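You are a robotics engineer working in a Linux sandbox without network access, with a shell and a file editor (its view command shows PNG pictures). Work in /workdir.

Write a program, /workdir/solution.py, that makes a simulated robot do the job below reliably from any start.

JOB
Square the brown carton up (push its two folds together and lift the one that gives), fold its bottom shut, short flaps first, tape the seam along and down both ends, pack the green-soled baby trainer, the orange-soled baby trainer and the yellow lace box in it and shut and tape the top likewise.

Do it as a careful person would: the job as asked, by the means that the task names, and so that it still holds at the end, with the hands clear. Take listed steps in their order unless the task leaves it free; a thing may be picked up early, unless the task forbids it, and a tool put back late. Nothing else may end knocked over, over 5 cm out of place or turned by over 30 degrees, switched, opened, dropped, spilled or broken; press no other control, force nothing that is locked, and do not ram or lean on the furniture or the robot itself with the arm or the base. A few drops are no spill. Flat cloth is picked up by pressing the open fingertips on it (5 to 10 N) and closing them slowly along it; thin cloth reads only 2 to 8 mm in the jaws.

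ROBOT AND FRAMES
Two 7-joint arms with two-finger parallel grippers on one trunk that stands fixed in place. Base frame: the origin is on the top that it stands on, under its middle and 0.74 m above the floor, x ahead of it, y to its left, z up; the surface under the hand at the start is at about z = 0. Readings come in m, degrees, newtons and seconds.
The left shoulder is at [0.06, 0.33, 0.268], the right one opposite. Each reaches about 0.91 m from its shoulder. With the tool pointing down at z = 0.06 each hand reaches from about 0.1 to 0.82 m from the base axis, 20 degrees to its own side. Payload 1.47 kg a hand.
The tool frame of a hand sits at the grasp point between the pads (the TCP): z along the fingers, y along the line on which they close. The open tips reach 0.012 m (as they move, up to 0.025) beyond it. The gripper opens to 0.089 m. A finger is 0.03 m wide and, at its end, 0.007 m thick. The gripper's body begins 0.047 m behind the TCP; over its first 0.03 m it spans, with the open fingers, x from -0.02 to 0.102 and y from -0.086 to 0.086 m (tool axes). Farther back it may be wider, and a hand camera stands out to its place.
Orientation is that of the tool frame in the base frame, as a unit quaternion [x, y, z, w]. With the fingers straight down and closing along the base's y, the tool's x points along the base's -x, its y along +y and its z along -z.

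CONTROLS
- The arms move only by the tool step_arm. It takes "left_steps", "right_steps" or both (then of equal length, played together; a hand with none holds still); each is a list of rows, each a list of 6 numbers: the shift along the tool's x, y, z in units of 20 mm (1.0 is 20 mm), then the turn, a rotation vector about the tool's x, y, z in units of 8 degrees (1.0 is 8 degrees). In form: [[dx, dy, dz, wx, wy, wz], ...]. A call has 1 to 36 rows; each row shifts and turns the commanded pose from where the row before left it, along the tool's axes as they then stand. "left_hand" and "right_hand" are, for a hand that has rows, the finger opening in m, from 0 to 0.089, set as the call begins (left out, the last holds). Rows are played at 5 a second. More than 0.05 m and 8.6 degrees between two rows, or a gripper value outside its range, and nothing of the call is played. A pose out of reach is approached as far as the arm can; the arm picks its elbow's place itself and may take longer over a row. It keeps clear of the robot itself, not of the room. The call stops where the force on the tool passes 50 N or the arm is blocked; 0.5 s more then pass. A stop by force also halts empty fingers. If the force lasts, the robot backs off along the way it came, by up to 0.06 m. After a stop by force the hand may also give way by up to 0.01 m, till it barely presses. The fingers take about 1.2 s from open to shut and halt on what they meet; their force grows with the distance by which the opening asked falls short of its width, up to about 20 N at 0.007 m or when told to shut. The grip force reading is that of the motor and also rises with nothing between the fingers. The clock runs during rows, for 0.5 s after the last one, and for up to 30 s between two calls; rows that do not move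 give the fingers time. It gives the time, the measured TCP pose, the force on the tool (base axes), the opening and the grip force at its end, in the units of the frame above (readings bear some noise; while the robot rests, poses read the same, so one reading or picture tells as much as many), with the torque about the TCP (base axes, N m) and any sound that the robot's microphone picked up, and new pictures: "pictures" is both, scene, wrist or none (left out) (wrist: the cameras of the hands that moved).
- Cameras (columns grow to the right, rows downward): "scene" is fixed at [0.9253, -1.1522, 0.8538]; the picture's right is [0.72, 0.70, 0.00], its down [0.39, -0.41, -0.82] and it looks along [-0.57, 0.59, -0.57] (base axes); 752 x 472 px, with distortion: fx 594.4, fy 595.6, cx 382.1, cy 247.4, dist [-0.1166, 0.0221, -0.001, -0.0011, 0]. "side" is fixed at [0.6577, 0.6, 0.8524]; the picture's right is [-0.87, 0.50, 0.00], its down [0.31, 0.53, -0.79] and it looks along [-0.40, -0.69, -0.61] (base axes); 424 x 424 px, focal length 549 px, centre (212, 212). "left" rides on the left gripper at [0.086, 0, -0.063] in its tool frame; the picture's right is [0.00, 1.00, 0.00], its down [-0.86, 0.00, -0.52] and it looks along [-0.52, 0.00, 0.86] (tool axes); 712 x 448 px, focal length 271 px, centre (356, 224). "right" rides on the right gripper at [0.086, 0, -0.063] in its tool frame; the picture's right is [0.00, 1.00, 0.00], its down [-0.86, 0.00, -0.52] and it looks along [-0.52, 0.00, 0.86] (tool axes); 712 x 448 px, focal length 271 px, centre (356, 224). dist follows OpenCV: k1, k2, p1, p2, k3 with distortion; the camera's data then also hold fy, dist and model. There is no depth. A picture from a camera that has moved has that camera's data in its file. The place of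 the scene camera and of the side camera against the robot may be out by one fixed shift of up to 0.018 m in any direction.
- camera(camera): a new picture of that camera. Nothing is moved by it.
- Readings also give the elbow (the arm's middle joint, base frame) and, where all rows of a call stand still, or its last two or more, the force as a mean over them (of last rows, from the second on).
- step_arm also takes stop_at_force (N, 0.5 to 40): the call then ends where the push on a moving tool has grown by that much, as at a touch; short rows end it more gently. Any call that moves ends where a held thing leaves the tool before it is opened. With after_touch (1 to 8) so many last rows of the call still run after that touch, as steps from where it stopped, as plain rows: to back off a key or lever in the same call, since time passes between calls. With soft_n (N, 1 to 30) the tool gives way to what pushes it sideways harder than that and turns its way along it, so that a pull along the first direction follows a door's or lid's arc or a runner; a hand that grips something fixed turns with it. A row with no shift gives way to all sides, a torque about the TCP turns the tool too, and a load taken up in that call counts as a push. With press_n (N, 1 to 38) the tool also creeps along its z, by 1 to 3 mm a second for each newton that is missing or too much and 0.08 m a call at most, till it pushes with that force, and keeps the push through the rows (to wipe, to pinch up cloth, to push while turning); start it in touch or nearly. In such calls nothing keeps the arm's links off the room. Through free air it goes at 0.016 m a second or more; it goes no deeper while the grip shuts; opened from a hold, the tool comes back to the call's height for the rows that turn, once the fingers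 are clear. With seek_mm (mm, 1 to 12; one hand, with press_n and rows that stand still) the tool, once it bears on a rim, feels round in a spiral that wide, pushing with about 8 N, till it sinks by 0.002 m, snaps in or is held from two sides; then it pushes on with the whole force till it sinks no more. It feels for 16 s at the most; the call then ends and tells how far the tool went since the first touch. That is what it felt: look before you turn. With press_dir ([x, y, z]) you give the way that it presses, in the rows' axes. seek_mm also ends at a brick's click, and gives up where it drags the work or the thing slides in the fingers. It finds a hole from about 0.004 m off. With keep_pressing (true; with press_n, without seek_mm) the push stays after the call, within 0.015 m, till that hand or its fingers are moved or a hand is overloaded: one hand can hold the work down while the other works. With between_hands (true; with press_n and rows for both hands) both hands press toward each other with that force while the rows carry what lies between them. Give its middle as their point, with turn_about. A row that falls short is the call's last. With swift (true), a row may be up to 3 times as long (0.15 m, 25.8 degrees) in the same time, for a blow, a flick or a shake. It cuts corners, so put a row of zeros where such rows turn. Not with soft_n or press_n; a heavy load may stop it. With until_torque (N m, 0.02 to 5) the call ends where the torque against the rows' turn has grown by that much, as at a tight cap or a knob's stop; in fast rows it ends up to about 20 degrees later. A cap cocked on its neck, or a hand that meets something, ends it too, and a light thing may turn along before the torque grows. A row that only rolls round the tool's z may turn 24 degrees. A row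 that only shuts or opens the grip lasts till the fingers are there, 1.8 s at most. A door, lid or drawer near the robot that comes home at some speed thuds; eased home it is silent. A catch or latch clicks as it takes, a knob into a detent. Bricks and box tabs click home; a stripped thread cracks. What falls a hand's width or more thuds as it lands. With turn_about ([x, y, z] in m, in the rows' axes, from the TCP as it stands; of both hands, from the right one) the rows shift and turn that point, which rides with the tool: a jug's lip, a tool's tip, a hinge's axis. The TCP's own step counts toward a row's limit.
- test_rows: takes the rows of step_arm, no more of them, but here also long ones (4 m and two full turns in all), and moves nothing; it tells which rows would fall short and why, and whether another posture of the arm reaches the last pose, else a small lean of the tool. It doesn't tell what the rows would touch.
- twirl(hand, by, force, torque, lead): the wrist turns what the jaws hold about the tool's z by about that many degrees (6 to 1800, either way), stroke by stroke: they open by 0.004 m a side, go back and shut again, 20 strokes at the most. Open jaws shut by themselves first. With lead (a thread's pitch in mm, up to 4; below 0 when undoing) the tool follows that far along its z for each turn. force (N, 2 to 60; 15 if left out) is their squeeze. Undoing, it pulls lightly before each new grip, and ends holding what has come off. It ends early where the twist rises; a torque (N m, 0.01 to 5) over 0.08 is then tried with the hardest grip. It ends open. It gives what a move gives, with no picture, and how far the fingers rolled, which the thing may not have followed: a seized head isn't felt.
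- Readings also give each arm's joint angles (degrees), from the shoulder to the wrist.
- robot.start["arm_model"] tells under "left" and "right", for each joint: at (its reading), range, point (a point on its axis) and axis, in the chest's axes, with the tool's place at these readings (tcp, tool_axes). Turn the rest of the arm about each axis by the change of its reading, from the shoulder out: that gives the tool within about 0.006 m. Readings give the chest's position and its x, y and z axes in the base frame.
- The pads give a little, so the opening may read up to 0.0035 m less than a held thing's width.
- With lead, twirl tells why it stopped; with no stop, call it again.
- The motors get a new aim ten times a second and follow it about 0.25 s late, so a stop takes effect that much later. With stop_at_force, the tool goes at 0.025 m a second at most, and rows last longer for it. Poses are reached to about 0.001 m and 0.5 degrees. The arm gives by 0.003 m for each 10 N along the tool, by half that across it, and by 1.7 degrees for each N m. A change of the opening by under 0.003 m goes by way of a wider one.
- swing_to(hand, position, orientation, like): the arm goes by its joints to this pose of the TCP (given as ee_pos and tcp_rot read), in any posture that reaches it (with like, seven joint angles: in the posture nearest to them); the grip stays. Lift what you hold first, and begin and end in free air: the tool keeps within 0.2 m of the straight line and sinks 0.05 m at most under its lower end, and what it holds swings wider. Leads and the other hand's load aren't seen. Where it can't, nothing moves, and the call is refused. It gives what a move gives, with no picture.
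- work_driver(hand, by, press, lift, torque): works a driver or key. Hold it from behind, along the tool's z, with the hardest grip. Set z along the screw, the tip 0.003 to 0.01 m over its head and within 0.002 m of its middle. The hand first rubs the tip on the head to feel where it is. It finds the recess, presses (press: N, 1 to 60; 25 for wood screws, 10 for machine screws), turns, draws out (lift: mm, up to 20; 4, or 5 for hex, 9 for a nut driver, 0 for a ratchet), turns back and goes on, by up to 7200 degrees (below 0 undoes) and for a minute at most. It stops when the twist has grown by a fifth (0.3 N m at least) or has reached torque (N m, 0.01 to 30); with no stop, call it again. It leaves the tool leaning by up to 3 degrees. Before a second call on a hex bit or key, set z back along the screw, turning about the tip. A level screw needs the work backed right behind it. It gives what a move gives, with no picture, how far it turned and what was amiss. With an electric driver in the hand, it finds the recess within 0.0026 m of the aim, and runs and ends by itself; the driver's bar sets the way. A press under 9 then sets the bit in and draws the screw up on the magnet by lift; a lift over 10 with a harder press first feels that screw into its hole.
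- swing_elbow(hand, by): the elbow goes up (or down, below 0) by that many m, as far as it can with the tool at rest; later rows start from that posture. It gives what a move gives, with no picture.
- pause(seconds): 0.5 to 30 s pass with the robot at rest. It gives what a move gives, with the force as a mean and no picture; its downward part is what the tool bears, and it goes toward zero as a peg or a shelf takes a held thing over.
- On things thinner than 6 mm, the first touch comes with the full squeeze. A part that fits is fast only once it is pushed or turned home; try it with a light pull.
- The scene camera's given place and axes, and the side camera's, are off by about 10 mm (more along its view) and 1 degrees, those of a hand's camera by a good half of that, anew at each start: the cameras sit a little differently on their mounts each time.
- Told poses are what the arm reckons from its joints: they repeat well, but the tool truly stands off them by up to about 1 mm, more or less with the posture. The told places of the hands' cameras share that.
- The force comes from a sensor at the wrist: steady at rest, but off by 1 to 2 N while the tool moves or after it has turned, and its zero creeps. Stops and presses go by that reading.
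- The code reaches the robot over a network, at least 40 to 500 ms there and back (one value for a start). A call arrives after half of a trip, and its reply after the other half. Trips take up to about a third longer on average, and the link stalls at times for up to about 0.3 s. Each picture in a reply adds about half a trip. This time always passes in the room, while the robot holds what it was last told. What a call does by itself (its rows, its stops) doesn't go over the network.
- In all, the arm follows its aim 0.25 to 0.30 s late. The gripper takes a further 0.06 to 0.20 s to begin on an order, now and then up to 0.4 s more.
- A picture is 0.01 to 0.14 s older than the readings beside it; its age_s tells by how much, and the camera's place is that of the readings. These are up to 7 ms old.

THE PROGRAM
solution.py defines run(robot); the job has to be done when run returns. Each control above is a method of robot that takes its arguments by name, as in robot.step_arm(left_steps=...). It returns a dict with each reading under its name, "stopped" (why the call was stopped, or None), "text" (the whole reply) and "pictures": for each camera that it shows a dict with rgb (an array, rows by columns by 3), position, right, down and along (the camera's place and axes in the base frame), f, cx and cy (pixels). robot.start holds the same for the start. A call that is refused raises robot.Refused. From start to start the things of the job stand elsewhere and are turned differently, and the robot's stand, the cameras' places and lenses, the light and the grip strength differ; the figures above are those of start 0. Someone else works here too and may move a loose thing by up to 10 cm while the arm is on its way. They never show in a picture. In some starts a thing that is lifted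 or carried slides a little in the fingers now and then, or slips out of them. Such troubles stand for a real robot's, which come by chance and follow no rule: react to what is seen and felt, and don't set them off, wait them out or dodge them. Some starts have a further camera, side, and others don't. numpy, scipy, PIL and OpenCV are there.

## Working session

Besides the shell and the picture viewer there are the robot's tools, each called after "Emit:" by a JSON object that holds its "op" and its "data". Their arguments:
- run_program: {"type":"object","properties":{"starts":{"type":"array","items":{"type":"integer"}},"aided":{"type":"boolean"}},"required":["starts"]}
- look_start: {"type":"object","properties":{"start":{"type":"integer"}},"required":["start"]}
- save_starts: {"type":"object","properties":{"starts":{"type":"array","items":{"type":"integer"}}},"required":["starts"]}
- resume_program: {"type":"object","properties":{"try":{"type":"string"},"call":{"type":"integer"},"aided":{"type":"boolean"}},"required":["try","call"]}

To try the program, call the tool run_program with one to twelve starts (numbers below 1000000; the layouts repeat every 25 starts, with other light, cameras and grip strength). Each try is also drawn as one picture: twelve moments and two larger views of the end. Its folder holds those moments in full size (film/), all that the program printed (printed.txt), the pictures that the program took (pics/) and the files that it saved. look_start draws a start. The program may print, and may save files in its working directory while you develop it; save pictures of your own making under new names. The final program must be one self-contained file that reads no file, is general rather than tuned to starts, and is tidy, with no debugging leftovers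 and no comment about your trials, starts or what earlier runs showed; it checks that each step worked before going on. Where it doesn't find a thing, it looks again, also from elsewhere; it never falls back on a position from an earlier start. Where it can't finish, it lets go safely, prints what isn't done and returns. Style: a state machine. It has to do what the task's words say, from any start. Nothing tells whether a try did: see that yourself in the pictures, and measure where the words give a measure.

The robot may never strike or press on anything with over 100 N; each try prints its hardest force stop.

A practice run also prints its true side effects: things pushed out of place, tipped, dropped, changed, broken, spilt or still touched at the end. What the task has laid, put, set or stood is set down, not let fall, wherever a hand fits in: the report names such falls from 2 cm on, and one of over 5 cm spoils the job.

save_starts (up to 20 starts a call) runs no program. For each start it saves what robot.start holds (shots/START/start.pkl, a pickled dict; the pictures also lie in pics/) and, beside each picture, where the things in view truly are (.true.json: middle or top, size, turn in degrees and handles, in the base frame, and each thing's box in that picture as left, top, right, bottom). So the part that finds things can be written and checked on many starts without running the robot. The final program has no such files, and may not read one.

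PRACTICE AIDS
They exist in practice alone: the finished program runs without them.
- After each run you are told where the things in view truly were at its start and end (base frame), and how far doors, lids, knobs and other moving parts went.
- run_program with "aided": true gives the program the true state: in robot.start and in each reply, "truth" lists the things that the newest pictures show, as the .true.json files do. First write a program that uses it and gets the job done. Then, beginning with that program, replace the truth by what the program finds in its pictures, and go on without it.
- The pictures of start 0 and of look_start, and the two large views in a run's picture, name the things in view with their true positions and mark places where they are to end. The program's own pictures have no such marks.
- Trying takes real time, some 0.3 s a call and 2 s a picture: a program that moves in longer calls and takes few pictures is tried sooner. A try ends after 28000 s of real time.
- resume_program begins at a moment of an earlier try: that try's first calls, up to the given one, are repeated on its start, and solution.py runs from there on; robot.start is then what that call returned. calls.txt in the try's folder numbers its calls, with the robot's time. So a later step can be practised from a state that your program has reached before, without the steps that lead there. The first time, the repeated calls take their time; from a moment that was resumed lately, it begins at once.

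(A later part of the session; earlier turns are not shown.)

```bash
cd /workdir && cat src/e_job.py | head -520
```

```text
# ---------------------------------------------------------------- poses of the hands

TURNING_SPOT, SQUARING_SPOT, STANDING_SPOT = on_table(0.285, -0.075), on_table(0.232, 0.0), on_table(0.272, -0.035)
BENCH_DEPTH = 0.365
BENCH = [Block(BASE, (0.1, BENCH_DEPTH), (-0.28, 0.125), (0, 1)), Block(BASE, (0.2, 0.26), (-0.31, 0.15), (0, 1))]
GRASP_HEIGHT = {GREEN: 0.044, ORANGE: 0.044, LACES: 0.028}
GRASP_WIDTH = {GREEN: 0.043, ORANGE: 0.043, LACES: 0.039, GUN: 0.022}
GRASP_OPENING = 0.066
GUN_HOLD = shift(GUN_GRIP) @ down(0) @ turn(Y, 60)
TAPE_TAIL = 0.056


def both(way_of):
    return {hand: way_of(hand) for hand in HANDS}


def edge_on(hand, point, tilt, roll=0.0):
    """The hand, leaning out to its own side, with the narrow side of its fingertips at the point."""
    side = SIDE[hand]
    return shift(point) @ turn(Y, roll) @ turn(X, -side * tilt) @ down(90 * side) @ shift(0.015, 0, -0.023)


def on_long_flap(hand, hinges, angle, radius=0.055, away=0.0, y=-0.005):
    """The shut fingers on the outside of a long flap: the left hand's is the far one."""
    off, side = CARD + away, SIDE[hand]
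    x = WIDTH / 2 - radius * sin(angle) + off * cos(angle) + 0.007
    return hinges @ edge_on(hand, (side * x, side * y, 0.014 + radius * cos(angle) + off * sin(angle)), 27, side * 10)


def sheet_way(sheet):
    """The places through which the flat carton goes to the squaring spot. It is turned round clear of the mast."""
    strokes = int(np.ceil(abs(yaw_of(sheet)) / 65))
    yaws = np.linspace(yaw_of(sheet), 0, strokes + 1) if strokes > 1 else ()
    stops = [TURNING_SPOT @ turn(Z, yaw) @ shift(0, WIDTH / 2, 0) for yaw in yaws]
    return [sheet, *(T for T in stops if gap(T, sheet)[0] > 0.025), SQUARING_SPOT]


def gun_lift(back, aside):
    """Poses of the gun, in the frame in which it lay, as it is raised on its nose, which is drawn back and aside."""
    nose = shift(GUN_NOSE)
    angles = np.arange(0, 91, 5)
    way = [shift(-back * share, aside * share ** 2, z) @ nose @ turn(Y, angle) @ inv(nose) for angle, share, z
           in zip(angles, np.minimum(angles / 45, 1), np.interp(angles, [0, 5, 60], [0, 0.002, 0.008]))]
    return way + [raised(way[-1], 0.08)]


def grasps_of(name, along=None, pitches=(0, 15, -15, 30, -30, 45), headings=(0, 180), leans=(0,)):
    """Poses of the tool in a thing's frame that hold it across its width, the plainest first; by default the firm ones."""
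    along = along or [0 if name == LACES else -0.012]
    return [shift(x, 0, GRASP_HEIGHT[name] + 0.02 * abs(sin(lean))) @ turn(X, lean) @ down(heading) @ turn(Y, pitch)
            for lean in leans for pitch in pitches for x in along for heading in headings]


def approach(T):
    """The way down to T. Into the bay between the arms' bases it leads from the front."""
    above, (x, y) = raised(T, 0.1), T[:2, 3]
    entry = [shift(0.22 - x, np.clip(y, -0.14, 0.14) - y, 0.02) @ above] if x < 0.15 and abs(y) < 0.3 else []
    return [*entry, above, T]


def balls_of(name, hold):
    if name == GUN:
        return np.c_[apply(inv(hold), GUN_BALLS[:, :3]), GUN_BALLS[:, 3]]
    along, across, up = EXTENT[name]
    radius = max(across[1], up[1] / 2)
    centres = [(x, 0, up[1] / 2) for x in np.linspace(along[0] + radius, along[1] - radius, 4)]
    return np.c_[apply(inv(hold), centres), np.full(4, radius)]


class Berth:
    """Where one of the goods goes in the carton, how it has to be held for that, and the yaw at which it waits.

    Between the flaps the hand only fits near the middle, with its camera along the seam. So it leans
    to set a thing down toward one side, and then shoves it on to the wall. shove tells from which x
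    to which the fingertips then go, how far the hand leans there, and how wide the fingers spread.
    """

    def __init__(self, name, yaw, x, y, lean, along, pitches, shove=None):
        self.name, self.yaw, self.x, self.y, self.lean, self.shove = name, yaw, x, y, lean, shove
        self.holds = grasps_of(name, [along], pitches, [0], [0])
        if name == LACES:
            self.holds += [turn(Z, 180) @ hold for hold in self.holds]

    def tool(self, carton, hold):
        level = turn(Z, -90 * np.sign(hold[0, 0])) @ hold
        height = 2 * CARD + level[2, 3] * cos(self.lean) + EXTENT[self.name][1][1] * sin(abs(self.lean))
        return carton @ shift(self.x, self.y + level[1, 3], height) @ turn(Y, -self.lean) @ shift(-level[:3, 3]) @ level

    def shoving(self, carton):
        if not self.shove:
            return []
        first, last, lean, _ = self.shove
        return [carton @ shift(x, 0.047, z) @ turn(Y, -tilt) @ down(-90) @ turn(Y, -5) @ shift(0, 0, -tip_length(0))
                for x, z, tilt in ((first, 0.08, 0), (first, 0.013, 0), (last, 0.013, lean))]


BERTHS = {LACES: Berth(LACES, 0, 0.019, 0.06, 20, 0.018, (-8, 0, -18), shove=(-0.009, 0.027, 14, 0)),
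          ORANGE: Berth(ORANGE, 0, -0.019, 0.03, -20, -0.006, (-5, 3, -18), shove=(0.013, 0.006, 0, 0.04)),
          GREEN: Berth(GREEN, 180, 0.003, -0.028, 4, -0.02, (20, 14, 26))}


class Seam:
    """The poses of both hands for taping. The gun is drawn from the carton's left end to its right."""

    ASIDE = shift(0.12, -0.035, 0.22) @ down(-110) @ turn(Y, 22)

    def __init__(self, carton, top, skew, hold):
        self.carton, self.top, self.hold = carton, top, hold
        out, over = END + ROLLER_RADIUS, ROLLER_RADIUS
        self.crossing = [self.roller(-0.12, 0.085, 20), self.roller(0.095, 0.085, 7)]
        self.coming = [self.roller(out + 0.03, 0.085, 10), self.roller(out + 0.03, -0.04, 10)]
        self.first_end = [self.roller(out, z, 5, skew) for z in np.linspace(-TAPE_TAIL, -0.012, 4)]
        self.first_edge = self.roller(out + 0.008, over + 0.01, 8)
        self.along = [self.roller(y, over, np.interp(y, [-0.11, 0.06], [25, 3])) for y in np.linspace(0.104, -0.104, 9)]
        self.last_edge = [self.roller(-0.104, over + 0.018, lean) for lean in range(32, 73, 8)] + [self.roller(-out - 0.01, over + 0.01, 72)]
        self.last_end = [self.roller(-out, z, 72, skew) for z in np.linspace(-0.013, -TAPE_TAIL, 4)]
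        self.cut = self.roller(-out - 0.11, 0.01 - TAPE_TAIL, 65)
        self.holding, self.steadying = self.holder(-0.062, 31), self.holder(-0.025, 14)

    def roller(self, y, z, lean, yaw=0.0):
        return self.carton @ shift(0, y, self.top + z) @ turn(Z, yaw) @ turn(X, lean) @ turn(Y, 90) @ inv(shift(GUN_ROLLER)) @ self.hold

    def holder(self, y, pitch):
        return shift(apply(self.carton, (0, y, self.top))) @ down(-38) @ turn(Y, pitch) @ shift(0.009, 0, -tip_length(OPEN))

    def rehearsal(self):
        """The ways of both hands through all of the taping."""
        stages = [(raised(self.ASIDE, 0.09), self.crossing[:1]), (self.ASIDE, self.crossing),
                  (raised(self.holding, 0.075), self.crossing[1:] + self.coming),
                  (self.holding, [self.coming[1], self.first_end[0], self.first_end[-1], self.first_edge, self.along[1]]),
                  (raised(self.holding, 0.04), self.along[1:2]), (self.ASIDE, [self.along[1], self.along[-1], self.last_edge[-1]]),
                  (self.steadying, [self.last_edge[-1], self.last_end[-1], self.cut])]
        return {LEFT: [left for left, rights in stages for _ in rights], RIGHT: [T for _, rights in stages for T in rights]}


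# ---------------------------------------------------------------- the job

TRIES = 5
RECOVERY = {'back_off': 'free_hands', 'free_hands': 'weigh_up', 'weigh_up': 'give_up', 'look_again': 'back_off'}
TAPING = ('hold_flaps', 'tape_first_end', 'tape_seam', 'tape_last_end', 'check_seam')


class Job:
    """Each state is a method that returns the name of the next state."""

    def __init__(self, robot):
        self.rig = Rig(robot)
        self.eyes = Eyes(self.rig)
        self.state = 'survey'
        self.home = {}
        self.laid_out, self.packed, self.taped = [], [], []
        self.held = None
        self.interrupted = None
        self.failures = collections.Counter()

    def run(self):
        while self.state != 'done':
            state = self.state
            try:
                self.state = self.step()
            except (Trouble, self.rig.robot.Refused) as trouble:
                print(f'{state}: {trouble}')
                self.failures[state] += 1
                if state not in RECOVERY:
                    self.interrupted = state
                self.state = RECOVERY.get(state, 'back_off')
            if state not in RECOVERY and (self.state not in RECOVERY or self.failures[state] % 3 == 0):
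                self.rig.dead_ends.clear()

    def step(self):
        return getattr(self, self.state)()

    # after trouble

    def back_off(self):
        rig = self.rig
        low = {hand: T for hand, T in rig.aim.items() if T[2, 3] < 0.3 or len(rig.load[hand])}
        if low:
            rig.move({hand: [shift(0, -0.1 * T[1, 2], 0.13) @ T] for hand, T in low.items()}, step=0.005, stop_at_force=25)
        return 'free_hands'

    def free_hands(self):
        if self.held and self.still_held():
            name, hand, hold = self.held
            if name == GUN:
                self.lay_gun_down()
            else:
                spots = [self.eyes.places[name], *(spot for _, spot in itertools.islice(self.free_spots(name), 40))]
                self.lay_down(spots[self.rig.choose([approach(spot @ hold) for spot in spots], (), [hand])[2] or 0])
        return 'weigh_up'

    def weigh_up(self):
        hopeless = self.held or max(self.failures.values()) > TRIES
        return 'give_up' if hopeless else 'look_again' if self.home else 'survey'

    def look_again(self):
        self.eyes.survey([name for name in (CARTON, GUN, *GOODS) if name not in self.packed])
        return 'take_gun' if self.interrupted in TAPING else self.interrupted

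    def give_up(self):
        steps = {'square the carton up': self.eyes.stance != FLAT, 'shut and tape its bottom': INVERTED in self.taped,
                 **{'pack the ' + name: name in self.packed for name in GOODS}, 'shut and tape its top': UPRIGHT in self.taped}
        print('Not done:', ', '.join(step for step, done in steps.items() if not done) or 'tidy up')
        return 'done'

    # making room

    def survey(self):
        self.eyes.survey((CARTON, GUN, *GOODS))
        self.home = dict(self.eyes.places)
        return 'clear_bench'

    def bench(self):
        """The room that the work on the carton needs."""
        sheets = fill_in({CARTON: sheet_way(self.eyes.places[CARTON])}, 0.03, 10)[CARTON] if self.eyes.stance == FLAT else []
        return BENCH + [Block(T, *SHEET) for T in sheets]

    def clear_bench(self):
        """Lays the goods in a row beside the bench, the outermost first and the lace box last."""
        places = self.eyes.places
        waiting = [name for name in GOODS if name not in self.laid_out or nearest(self.bench(), footprint(name, places[name])) < 0]
        if not waiting:
            return 'ease_leaflet_back'
        self.set_aside(max(waiting, key=lambda name: (name != LACES, places[name][1, 3])))
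        return 'clear_bench'

    def others(self, name):
        return [block for other, group in self.rig.obstacles.items() if other not in (name, 'fence') for block in group]

    def easiest_hold(self, name, place, holds, hands=HANDS):
        """Which hand takes a thing most easily by which of the holds: (cost, hand, hold)."""
        fingers = finger_balls(GRASP_OPENING)
        holds = [hold for hold in holds if nearest(self.others(name), apply(place @ hold, fingers[:, :3])) > 0.002]
        cost, hand, index = self.rig.choose([approach(place @ hold) for hold in holds], [name], hands)
        return cost, hand, holds[index] if hand else None

    def takings(self, name, holds):
        """The ways to take a thing where it lies, as (cost, hand, hold), the easiest first."""
        found = [self.easiest_hold(name, self.eyes.places[name], [hold], [hand]) for hand in HANDS for hold in holds]
        return sorted((taking for taking in found if taking[1]), key=lambda taking: taking[0])

    def packing_cost(self, name, place):
        """How awkward it will be to take a thing from a place once the carton stands."""
        self.rig.obstacles[UPRIGHT] = carton_blocks(STANDING_SPOT, UPRIGHT)
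        cost = self.easiest_hold(name, place, BERTHS[name].holds, [LEFT])[0]
        del self.rig.obstacles[UPRIGHT]
        return cost

    def grasp(self, name, hand, hold, onward=()):
        """Closes the hand on one of the goods, looking on the way down whether it still lies there."""
        rig, eyes = self.rig, self.eyes
        place = eyes.places[name]
        way = approach(place @ hold)
        rig.grip({hand: GRASP_OPENING})
        rig.ready_alone(hand, [*way, *onward], [name])
        rig.follow({hand: way[:-1]})
        distance, angle = gap(eyes.spot(name, hand), place)
        if distance > 0.015 or angle > 12:
            raise Trouble(f'the {name} is not where it was')
        for height in (0.042, 0):
            rig.follow({hand: [raised(eyes.places[name] @ hold, height)]}, step=0.005, stop_at_force=7)
            if not eyes.lies_still(name, hand):
                raise Trouble(f'the {name} is not where it was')
        self.take_hold(name, hand, hold)

    def pick(self, name, hand, hold):
        self.grasp(name, hand, hold)
        self.rig.follow({hand: approach(self.rig.aim[hand])[::-1]}, step=0.015)
        self.check_hold()

    def take_hold(self, name, hand, hold):
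        rig = self.rig
        rig.grip({hand: 0})
        self.held, rig.load[hand] = (name, hand, hold), balls_of(name, hold)
        self.check_hold()
        del rig.obstacles[name]

    def let_go(self, opening):
        hand = self.held[1]
        self.held, self.rig.load[hand] = None, NO_BALLS
        self.rig.grip({hand: opening})

    def still_held(self):
        name, hand, _ = self.held
        if abs(self.rig.width(hand) / GRASP_WIDTH[name] - 1) > 0.4:
            self.let_go(OPEN)
        return bool(self.held)

    def check_hold(self):
        name = self.held[0]
        if not self.still_held():
            raise Trouble(f'the {name} is not in the hand')

    def is_free(self, name, spot, room):
        return self.eyes.bare(footprint(name, spot, 0.016)) and nearest(self.others(name), footprint(name, spot)) > room

    def free_spots(self, name):
        """Places beside the bench with room all round, the best first, each with the cost of straying from the row."""
        bench, offered = self.bench(), []
        grid = itertools.product(np.arange(0.2, 0.5, 0.01), np.arange(0.1, 0.375, 0.01), range(-180, 180, 15))
        period = 180 if name == LACES else 360
        for cost, x, y, yaw in sorted((((x - 0.315) / 0.05) ** 2 - y / 0.03 + (wrap(yaw, period) / 20) ** 2, x, y, yaw) for x, y, yaw in grid):
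            spot = on_table(x, y, BERTHS[name].yaw + yaw)
            if (self.is_free(name, spot, 0.026) and nearest(bench, footprint(name, spot)) > 0.012
                    and all(np.any(np.greater(gap(spot, T), (0.025, 10))) for _, T in offered)):
                offered.append((cost, spot))
                yield cost - offered[0][0], spot

    def easiest_move(self, name):
        """Which hand best carries a thing by which firm hold to which free spot; None if every way is awkward."""
        takings = [taking for taking in self.takings(name, grasps_of(name)) if taking[0] < 2 * FAIR]
        limit, best = 5 * FAIR, None
        for spot_cost, spot in self.free_spots(name):
            if not takings or takings[0][0] + spot_cost + EASY > limit:
                break
            spot_cost += self.packing_cost(name, spot)
            for cost, hand, hold in takings:
                if cost + spot_cost < limit:
                    cost += spot_cost + self.easiest_hold(name, spot, [hold], [hand])[0]
                    if cost < limit:
                        limit, best = cost, (hand, hold, spot)
        return best

    def set_aside(self, name):
        """Carries one of the goods to a spot from where it is easy to pack, or else drags it out into the open."""
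        move = self.easiest_move(name)
        if move:
            hand, hold, spot = move
            self.pick(name, hand, hold)
            self.lay_down(spot)
            self.laid_out.append(name)
        else:
            self.draw_out(name)

    def draw_out(self, name):
        """Drags a thing away from the nearest arm's base by its far end. On the table a poor hold will do."""
        rig, place = self.rig, self.eyes.places[name]

        def openness(T):
            return min(norm(T[:2, 3] - arm.shoulder[:2]) for arm in rig.arms.values())

        end = max(0.035, -0.035, key=lambda along: openness(place @ shift(along, 0, 0)))
        spots = [shift(length * cos(heading), length * sin(heading), 0) @ place for length in (0.08, 0.15) for heading in range(-90, 91, 15)]
        spots = [spot for spot in spots if openness(spot) > openness(place) + 0.04 and self.is_free(name, spot, 0.012)]
        limit, best = TOO_AWKWARD, None
        for cost, hand, hold in self.takings(name, grasps_of(name, [end], range(-45, 61, 15), leans=(0, 12, -12, 20, -20))):
            leaning = (hold[2, 1] / 0.2) ** 2
            if cost + leaning + EASY < limit:
                cost, found, index = rig.choose([approach(place @ hold) + approach(spot @ hold)[::-1] for spot in spots], [name], [hand], FAIR)
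                if found and cost + leaning < limit:
                    limit, best = cost + leaning, (hand, hold, spots[index])
        if not best:
            raise Trouble(f'no hand gets at the {name}')
        hand, hold, spot = best
        self.grasp(name, hand, hold, approach(spot @ hold)[::-1])
        rig.follow({hand: [spot @ hold]}, step=0.005, stop_at_force=15)
        self.leave_at(spot)

    def lay_down(self, spot):
        rig, (_, hand, hold) = self.rig, self.held
        way = approach(spot @ hold)
        rig.ready_alone(hand, way)
        rig.follow({hand: way[:-1]})
        self.lower(way[-1], 0.05)
        self.leave_at(spot)

    def lower(self, T, leeway):
        """Lowers the held thing till it stands, which it has to with the hand at most the leeway above T."""
        rig, (name, hand, _) = self.rig, self.held
        self.check_hold()
        if rig.move({hand: [raised(T, 0.012)]}, step=0.0055, stop_at_force=10):
            rig.touch(hand, raised(T, -0.006), 2.5)
        if rig.pose(hand)[2, 3] > T[2, 3] + leeway:
            raise Trouble(f'the {name} does not go all the way down')

    def leave_at(self, spot):
        rig, (name, hand, hold) = self.rig, self.held
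        way = approach(spot @ hold)
        self.let_go(GRASP_OPENING)
        self.eyes.note(name, spot)
        rig.follow({hand: way[-2:-1]})
        self.eyes.spot(name, hand)
        rig.follow({hand: way[:1]})

    def slide(self, name, target, holds, opening):
        """Slides a flat-topped thing to the target under the fingertips, set on it as one of the holds says."""
        rig, place = self.rig, self.eyes.places[name]
        rig.grip(both(lambda hand: opening))
        ways = [[raised(place @ hold, 0.07), *(blend(place, target, share) @ hold for share in np.linspace(0, 1, 9))] for hold in holds]
        _, hand, index = rig.choose(ways, [name])
        if not hand:
            raise Trouble(f'no hand gets at the {name}')
        rig.ready_alone(hand, ways[index], [name])
        way = ways[index][1:]
        rig.follow({hand: [raised(way[0], 0.012)]}, step=0.01)
        if not rig.touch(hand, raised(way[0], -0.012), 5):
            raise Trouble(f'the fingers do not meet the {name}')
        way = [raised(T, rig.aim[hand][2, 3] - T[2, 3] - 0.002) for T in way]
        rig.follow({hand: way[:1]}, settle=1)
        rig.follow({hand: way[1:]}, step=0.008, angle=3, settle=1)
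        rig.follow({hand: [raised(way[-1], 0.09)]})
        self.eyes.note(name, target)

    def ease_leaflet_back(self):
        """Pushes each end of the leaflet's foot back a little if it reaches onto the bench."""
        rig, leaflet = self.rig, self.eyes.places.get(LEAFLET)
        foot = np.outer(np.linspace(-0.5, 0.5, 15), Y) * LEAFLET_WIDTH + 0.01 * Z
        if leaflet is None or nearest(BENCH, apply(leaflet, foot)) > 0:
            return 'place_sheet'
        line = min(BENCH_DEPTH, self.home[LEAFLET][0, 3] + 0.03)
        rig.grip(both(lambda hand: 0))
        for x, y, _ in sorted(apply(leaflet, foot[[2, -3]]), key=lambda end: end[0]):
            ways = [[shift(along, y, z) @ turn(Y, -10) @ turn(X, lean) @ down(heading) @ shift(0, 0, -tip_length(0))
                     for along, z in ((x - 0.03, 0.1), (x - 0.03, 0.024), (line + 0.004, 0.024), (line - 0.02, 0.1))]
                    for lean in (0, 30, -30) for heading in (90, -90)]
            _, hand, index = rig.choose(ways, [LEAFLET, CARTON])
            if hand and x < line + 0.01:
                rig.ready_alone(hand, ways[index], [LEAFLET, CARTON])
                rig.follow({hand: ways[index]}, step=0.005, stop_at_force=15)
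        self.eyes.note(LEAFLET, on_table(line + 0.001, leaflet[1, 3]))
        return 'place_sheet'

    # squaring up

    def place_sheet(self):
        """Slides the flat carton to where both hands can reach its folds."""
        sheet = self.eyes.carton()
        distance, angle = gap(sheet, SQUARING_SPOT)
        if distance < 0.008 and angle < 2.5:
            return 'square_up'
        holds = [shift(x, y - WIDTH / 2, HEIGHT[FLAT] + tip_length(OPEN)) @ down(heading)
                 for x, y in ((0, 0), (0, 0.04), (0.02, 0.08), (0.02, 0.12)) for heading in (90, -90)]
        self.slide(CARTON, sheet_way(sheet)[1], holds, OPEN)
        return 'place_sheet'

    def square_up(self):
        """Pushes the folds together, lifts the one that gives, and bends it past square so that it stays."""
        rig = self.rig
        sheet = self.eyes.places[CARTON]

        def frame(angle):
            return sheet @ shift(0, np.interp(angle, [30, 88], [0, -0.07]), 0)

        def stop(angle, away=0.0):
            return frame(angle) @ edge_on(LEFT, (0, LENGTH / 2 + away, np.interp(angle, [35, 88], [0.002, 0.016])),
                                          np.interp(angle, [35, 88], [0, 27]))

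        def lifter(angle, away=0.0, press=0.0):
            fold = (0, -LENGTH / 2 - WIDTH * cos(angle) - away, CARD + WIDTH * sin(angle) - press)
            tilt, overlap = np.interp(angle, [10, 60], [10, 20]), np.interp(angle, [10, 60, 80], [0.005, 0.02, 0.026])
            return (frame(angle) @ shift(fold) @ turn(Y, np.interp(angle, [30, 80], [12, 0])) @ turn(X, tilt) @ down(0)
                    @ shift(0, -OPEN / 2, overlap - tip_length(OPEN)))

        rising = np.arange(10, 89, 6)
        rig.grip({LEFT: 0.03, RIGHT: OPEN})
        rig.ready({LEFT: [raised(stop(2, 0.012), 0.08), stop(2, 0.012)] + [stop(a) for a in rising],
                   RIGHT: [raised(lifter(2, 0.015), 0.08), lifter(2, 0.015)] + [lifter(a) for a in rising]}, [CARTON])
        rig.follow({LEFT: [stop(2, 0.012)], RIGHT: [lifter(2, 0.015)]}, step=0.012, settle=1)
        squeeze = 0.006
        for angle in (2, 2, 2, 2.5, 3, 4, 6, 10):
            rig.follow({LEFT: [stop(angle, -squeeze)], RIGHT: [lifter(angle, -squeeze)]}, step=0.003, settle=3)
            squeeze += np.clip((35 + rig.force(RIGHT)[1]) / 2500, -0.002, 0.005)
        easing = [(angle, -squeeze * max(0, 1 - (angle - 10) / 25)) for angle in rising]
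        rig.follow({LEFT: [stop(*k) for k in easing], RIGHT: [lifter(*k) for k in easing]}, step=0.005, settle=1)
        for press in np.arange(0.006, 0.016, 0.0015):
            rig.follow({RIGHT: [lifter(88, 0, press)]}, settle=2)
            if rig.force(RIGHT)[2] > 9:
                break
        else:
            raise Trouble('the carton did not open')
        rig.follow({LEFT: [raised(stop(88, 0.02), 0.05), raised(stop(88, 0.06), 0.2)]})
        rig.follow({RIGHT: [lifter(angle, 0, press) for angle in range(93, 134, 5)]}, step=0.007, settle=12)
        rig.follow({RIGHT: [lifter(angle, 0, press / 2) for angle in range(128, 87, -5)] + [raised(lifter(88, 0.02), 0.08)]},
                   step=0.015)
        self.eyes.expect(LYING, place=frame(70))
        return 'stand_up'

    def between_hands(self, way_of):
        """Takes the carton between the hands by its ends. way_of tells each hand's way at a distance from the middle."""
        rig = self.rig
        wide, tight = END + 0.018, END - 0.0035
        coming = both(lambda hand: [raised(way_of(hand, wide)[0], 0.07), way_of(hand, wide)[0]])
        leaving = both(lambda hand: [way_of(hand, wide)[-1], raised(way_of(hand, wide + 0.015)[-1], 0.11)])
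        rig.grip(both(lambda hand: 0.022))
        rig.ready(both(lambda hand: coming[hand] + way_of(hand, tight) + leaving[hand]), [CARTON])
        rig.follow(coming, settle=2)
        slack = rig.force(LEFT)[1] - rig.force(RIGHT)[1]
        rig.follow(both(lambda hand: way_of(hand, tight)[:1]), step=0.003, settle=3)
        squeeze = (rig.force(LEFT)[1] - rig.force(RIGHT)[1] - slack) / 2
        if squeeze < 2:
            raise Trouble('the carton is not between the hands')
        tight -= (9 - squeeze) / 3000
        rig.follow(both(lambda hand: way_of(hand, tight)), step=0.01, angle=4, settle=1)
        rig.follow(leaving, step=0.008)

    def centred_carton(self):
        """Measures the standing carton, after sliding it back to its spot if it has strayed."""
        carton = self.eyes.carton()
        distance, angle = gap(carton, STANDING_SPOT)
        if distance < 0.011 and angle < 3.5:
            return carton
        height = HEIGHT[self.eyes.stance] - 0.03
        self.between_hands(lambda hand, reach: [T @ edge_on(hand, (0, SIDE[hand] * reach, height), 12, 15) for T in (carton, STANDING_SPOT)])
        self.eyes.note(CARTON, STANDING_SPOT)
        return self.eyes.carton()

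    def tip_over(self, stance, next_stance, pin, drift=BASE):
        """Takes the carton between the hands by its ends and tips it a quarter turn away from the robot.

        pin is where the fingers hold it: how far behind the edge it tips over, and how high. The hands
        turn it in the air till the pin is past that edge, then set the edge down and let it pivot.
        They allow for the drift that the carton has afterwards, as it settles and is worked on.
        """
        edge = self.eyes.carton() @ shift(REACH[stance], 0, 0)
        last_edge = STANDING_SPOT @ inv(drift) @ shift(-REACH[next_stance], 0, 0)
        carried = np.degrees(np.arctan2(*pin)) + 14
        first_roll = 46 - carried
```

```bash
cd /workdir && sed -n 520,800p src/e_job.py
```

```text
        def hold(hand, edge, angle, reach):
            point = apply(turn(Y, angle), (-pin[0], SIDE[hand] * reach, pin[1]))
            return edge @ edge_on(hand, point, 12, np.interp(angle, [0, carried, 90], [first_roll, 46, 25]))

        def tipping(hand, reach):
            stages = np.r_[np.linspace(0, carried, 5), np.linspace(carried, 90, 7)]
            drawn_in = np.r_[0, 0.06, 0.26, 0.6, np.full(5, 0.9), 0.92, 0.96, 1]
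            heights = np.r_[np.full(5, 0.008), np.linspace(-0.001, -0.002, 7)]
            return [hold(hand, raised(blend(edge, last_edge, share), z), angle, reach)
                    for angle, share, z in zip(stages, drawn_in, heights)]

        self.between_hands(tipping)
        self.eyes.expect(next_stance, None if next_stance == ON_SIDE else (0, 0), STANDING_SPOT)

    def stand_up(self):
        self.tip_over(LYING, INVERTED, (0.097, 0.135), on_table(0, 0, 4))
        return 'fold_short_flaps'

    def lay_on_side(self):
        self.tip_over(INVERTED, ON_SIDE, (0.075, 0.138))
        return 'set_upright'

    def set_upright(self):
        self.tip_over(ON_SIDE, UPRIGHT, (0.07, 0.13), on_table(0.008, 0, -3))
        return 'pack'

    def pack(self):
        rig, eyes, hand = self.rig, self.eyes, LEFT
        name = next((name for name in GOODS if name not in self.packed), None)
        if name is None:
            return 'fold_short_flaps'
        berth, carton = BERTHS[name], self.centred_carton()
        cost, _, hold = self.easiest_hold(name, eyes.places[name], berth.holds, [hand])
        if cost > 2 * FAIR:
            self.set_aside(name)
            return 'pack'
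        self.pick(name, hand, hold)
        T, shoving = berth.tool(carton, hold), berth.shoving(carton)
        rig.ready({hand: [raised(T, 0.19), T, *shoving]}, [CARTON])
        self.lower(T, 0.013)
        self.let_go(rig.width(hand) + 0.012)
        rig.follow({hand: [raised(T, 0.06)]}, step=0.008)
        if shoving:
            rig.grip({hand: 0})
            rig.follow({hand: shoving}, step=0.005, angle=3, stop_at_force=10)
            rig.grip({hand: berth.shove[-1]})
            rig.grip({hand: 0})
        rig.follow({hand: [raised(rig.aim[hand], 0.22 - rig.aim[hand][2, 3])]})
        if not eyes.in_carton(name, hand):
            raise Trouble(f'the {name} is not in the carton')
        self.packed.append(name)
        return 'pack'

    def fold_short_flaps(self):
        rig, stance = self.rig, self.eyes.stance
        hinges = raised(self.centred_carton(), HEIGHT[stance] - 2 * CARD)
        tilt, deepest = 25, (155 if stance == INVERTED else 106)

        def pusher(hand, angle, radius=0.062, away=0.0):
            off = CARD + away + max(0, 0.03 * sin(angle - 90 + tilt))
            point = (0, SIDE[hand] * (LENGTH / 2 - radius * sin(angle) + off * cos(angle)), radius * cos(angle) + off * sin(angle))
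            return hinges @ edge_on(hand, point, tilt, 5)

        coming = both(lambda hand: [pusher(hand, 0, 0.11, 0.04), pusher(hand, 0, away=0.025)])
        folding = both(lambda hand: [pusher(hand, angle) for angle in np.linspace(0, deepest, 16)])
        leaving = both(lambda hand: [pusher(hand, 90), pusher(hand, 45, away=0.01), pusher(hand, 10, 0.13)])
        rig.grip(both(lambda hand: 0.02))
        rig.ready(both(lambda hand: coming[hand] + folding[hand] + leaving[hand]), [CARTON])
        rig.follow(coming)
        rig.follow(folding, step=0.007, settle=8)
        rig.follow(leaving, step=0.012)
        self.eyes.expect(stance, (87 if stance == INVERTED else 54, 0))
        return 'fold_long_flaps' if stance == INVERTED else 'pin_short_flaps'

    def pin_short_flaps(self):
        """Over the goods the short flaps do not stay down, so one hand pins them till the far flap is over them."""
        rig = self.rig
        hinges = raised(self.centred_carton(), HEIGHT[UPRIGHT] - CARD)
        pin = hinges @ shift(-0.03, 0, tip_length(OPEN) - 0.028) @ down(180)

        def pusher(angle, radius=0.05, away=0.0):
            return on_long_flap(LEFT, hinges, angle, radius, away, y=0.05)

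        coming = [pusher(0, 0.12, 0.02), pusher(0, away=0.02)]
        folding = [pusher(angle) for angle in range(0, 91, 6)]
        rig.grip({LEFT: 0, RIGHT: OPEN})
        rig.ready({LEFT: coming + folding, RIGHT: [raised(pin, 0.12), pin]}, [CARTON])
        rig.follow({LEFT: coming[1:], RIGHT: [pin]}, step=0.005, stop_at_force=20)
        self.bear_down(RIGHT, pin, 12)
        rig.follow({LEFT: folding}, step=0.007)
        self.bear_down(LEFT, raised(folding[-1], 0.002), 22)
        rig.follow({RIGHT: [raised(pin, 0.13)]}, step=0.012)
        return 'fold_last_flap'

    def fold_last_flap(self):
        """Folds the near flap while the other hand's push on the far one keeps the carton in place."""
        rig = self.rig
        hinges = raised(self.eyes.places[CARTON], HEIGHT[UPRIGHT] - CARD)

        def pusher(angle, radius=0.055, away=0.0):
            return on_long_flap(RIGHT, hinges, angle, radius, away, y=-0.02)

        coming = [pusher(0, 0.12, 0.02), pusher(0, away=0.02)]
        folding = [pusher(angle) for angle in range(0, 91, 6)]
        rig.grip({RIGHT: 0})
        rig.ready({RIGHT: coming + folding}, [CARTON])
        rig.follow({RIGHT: coming})
        rig.follow({RIGHT: folding}, step=0.007, settle=8)
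        rig.follow(both(lambda hand: [shift(SIDE[hand] * 0.02, 0, 0.04) @ rig.aim[hand],
                                      shift(SIDE[hand] * 0.03, SIDE[hand] * 0.06, 0.13) @ rig.aim[hand]]), step=0.012)
        self.eyes.expect(self.eyes.stance, (87, 47))
        return 'take_gun'

    def fold_long_flaps(self):
        rig = self.rig
        hinges = raised(self.centred_carton(), HEIGHT[INVERTED] - CARD)
        coming = both(lambda hand: [shift(0, SIDE[hand] * 0.05, 0) @ on_long_flap(hand, hinges, 0, 0.12, 0.02),
                                    on_long_flap(hand, hinges, 0, 0.1, 0.02), on_long_flap(hand, hinges, 0, away=0.02)])
        folding = both(lambda hand: [on_long_flap(hand, hinges, angle) for angle in range(0, 91, 6)])
        leaving = both(lambda hand: [on_long_flap(hand, hinges, 60), on_long_flap(hand, hinges, 30),
                                     shift(0, SIDE[hand] * 0.08, 0) @ on_long_flap(hand, hinges, 10, 0.13)])
        rig.grip(both(lambda hand: 0))
        rig.ready(both(lambda hand: coming[hand] + folding[hand] + leaving[hand]), [CARTON])
        rig.follow(coming)
        rig.follow(folding, step=0.007, settle=8)
        rig.follow(leaving, step=0.012)
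        self.eyes.expect(self.eyes.stance, (87, 47))
        return 'take_gun'

    def easiest_lift(self, place, hold=GUN_HOLD):
        """A way for the right hand, in the frame of the lying gun, that raises it clear of everything."""
        def room(T):
            return nearest(self.others(GUN), apply(place @ T, GUN_BALLS[:, :3]))

        lifts = [gun_lift(back, aside) for back in (0, 0.1, 0.2, 0.3, 0.4) for aside in (0, -0.06, 0.06)]
        ways = [[raised(hold, 0.09), *(lift @ hold)] for lift in np.array(lifts) if min(map(room, lift)) > min(room(BASE) - 0.005, 0.04)]
        index = self.rig.choose([list(place @ way) for way in ways], [GUN], [RIGHT], FAIR)[2]
        if index is None:
            raise Trouble('the right hand does not get at the tape gun')
        return ways[index]

    def take_gun(self):
        rig, eyes, hand = self.rig, self.eyes, RIGHT
        self.centred_carton()
        rig.grip({hand: 0.055})
        lift = self.easiest_lift(eyes.places[GUN])
        rig.ready_alone(hand, list(eyes.places[GUN] @ lift), [GUN])
        way = eyes.spot(GUN, hand) @ lift
        rig.follow({hand: way[:2]}, step=0.015, settle=1)
        self.take_hold(GUN, hand, GUN_HOLD)
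        rig.follow({hand: way[2:]}, settle=2)
        self.check_gun()
        return 'hold_flaps'

    def roll_on(self, hand, way, normal, push, give):
        """Rolls tape on along the way, pushing against the normal; returns how often it was heard to come off the roll.

        give is the hand's yield in m/N.
        """
        rig = self.rig
        rig.sounds.clear()
        rig.follow({hand: [shift(normal * 0.012) @ way[0]]}, step=0.012, settle=4)
        unloaded, depth = rig.force(hand), -0.004

        def press(T):
            rig.follow({hand: [shift(-normal * depth) @ T]}, step=0.004, settle=3)
            return push - (rig.force(hand) - unloaded) @ normal

        while (lack := press(way[0])) > 0.1 * push:
            depth += lack * give * 0.7
            if depth > 0.02 + push * give:
                raise Trouble('the roller does not meet the carton')
        for T in way[1:]:
            depth += lack * give * 0.7
            lack = press(T)
        rig.follow({hand: [shift(normal * (0.012 + push * give - depth)) @ way[-1]]}, step=0.006)
        return rig.sounds.count('rip')

    def seam(self):
        eyes = self.eyes
        return Seam(eyes.places[CARTON], HEIGHT[eyes.stance], np.clip(eyes.skew, -2.6, 2.6), self.held[2])

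    def check_gun(self):
        """Measures how the gun sits in the fingers."""
        self.check_hold()
        _, hand, hold = self.held
        hold = self.eyes.in_hand(GUN, hand, hold)
        if hold is not None:
            self.held, self.rig.load[hand] = (GUN, hand, hold), balls_of(GUN, hold)

    def bear_down(self, hand, T, force):
        """Lowers the fingers on what lies at T till they press on it with the force."""
        rig = self.rig
        for height in np.arange(-0.002, -0.024, -0.002):
            rig.follow({hand: [raised(T, height)]}, step=0.005, settle=2)
            if rig.force(hand)[2] > force:
                return
        raise Trouble('the fingers do not meet the carton')

    def hold_flaps(self):
        """Brings the gun to the start of the seam, and holds the long flaps shut with the other hand."""
        rig, seam = self.rig, self.seam()
        rig.grip({LEFT: 0})
        rig.ready(seam.rehearsal(), [CARTON])
        rig.follow({LEFT: [seam.ASIDE]})
        rig.follow({RIGHT: seam.crossing}, step=0.015)
        rig.follow({LEFT: [raised(seam.holding, 0.075)]})
        rig.follow({RIGHT: seam.coming}, step=0.015, settle=1)
        rig.grip({LEFT: OPEN})
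        self.bear_down(LEFT, seam.holding, 26)
        self.check_gun()
        return 'tape_first_end'

    def tape_first_end(self):
        rig, seam = self.rig, self.seam()
        for push in (4.2, 5.2, 6.2):
            if self.roll_on(RIGHT, seam.first_end, seam.carton[:3, 1], push, 0.0025) >= 3:
                break
        self.check_gun()
        seam = self.seam()
        rig.follow({RIGHT: [seam.first_edge]}, step=0.008)
        self.roll_on(RIGHT, seam.along[:2], Z, 7, 0.0005)
        return 'tape_seam'

    def tape_seam(self):
        rig, seam = self.rig, self.seam()
        rig.follow({LEFT: [raised(seam.holding, 0.04)]})
        rig.grip({LEFT: 0})
        rig.follow({LEFT: [seam.ASIDE]})
        self.roll_on(RIGHT, seam.along[1:], Z, 7, 0.0005)
        rig.follow({RIGHT: seam.last_edge}, settle=1)
        self.check_gun()
        return 'tape_last_end'

    def tape_last_end(self):
        rig, seam = self.rig, self.seam()
        rig.follow({LEFT: [raised(seam.steadying, 0.03)]})
        rig.grip({LEFT: OPEN})
        self.bear_down(LEFT, seam.steadying, 15)
        self.roll_on(RIGHT, seam.last_end, -seam.carton[:3, 1], 4.5, 0.0012)
        rig.follow({RIGHT: [seam.cut]}, step=0.012)
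        rig.follow({LEFT: [raised(seam.steadying, 0.12)]})
        self.eyes.expect(self.eyes.stance, (90, 90))
        return 'put_gun_back'

    def lay_gun_down(self):
        rig, hand, place = self.rig, RIGHT, self.eyes.places[GUN]
        self.check_gun()
        way = list(place @ self.easiest_lift(place, self.held[2]))[::-1]
        rig.ready_alone(hand, way)
        self.check_hold()
        rig.follow({hand: way[:-1]}, step=0.015, settle=1)
        self.let_go(0.055)
        self.eyes.note(GUN, place)
        rig.follow({hand: way[-1:]})
        self.eyes.spot(GUN, hand)

    def put_gun_back(self):
        if self.held:
            self.lay_gun_down()
        return 'check_seam'

    def check_seam(self):
        self.eyes.carton()
        self.taped.append(self.eyes.stance)
        return 'lay_on_side' if self.eyes.stance == INVERTED else 'done'


def run(robot):
    Job(robot).run()
```

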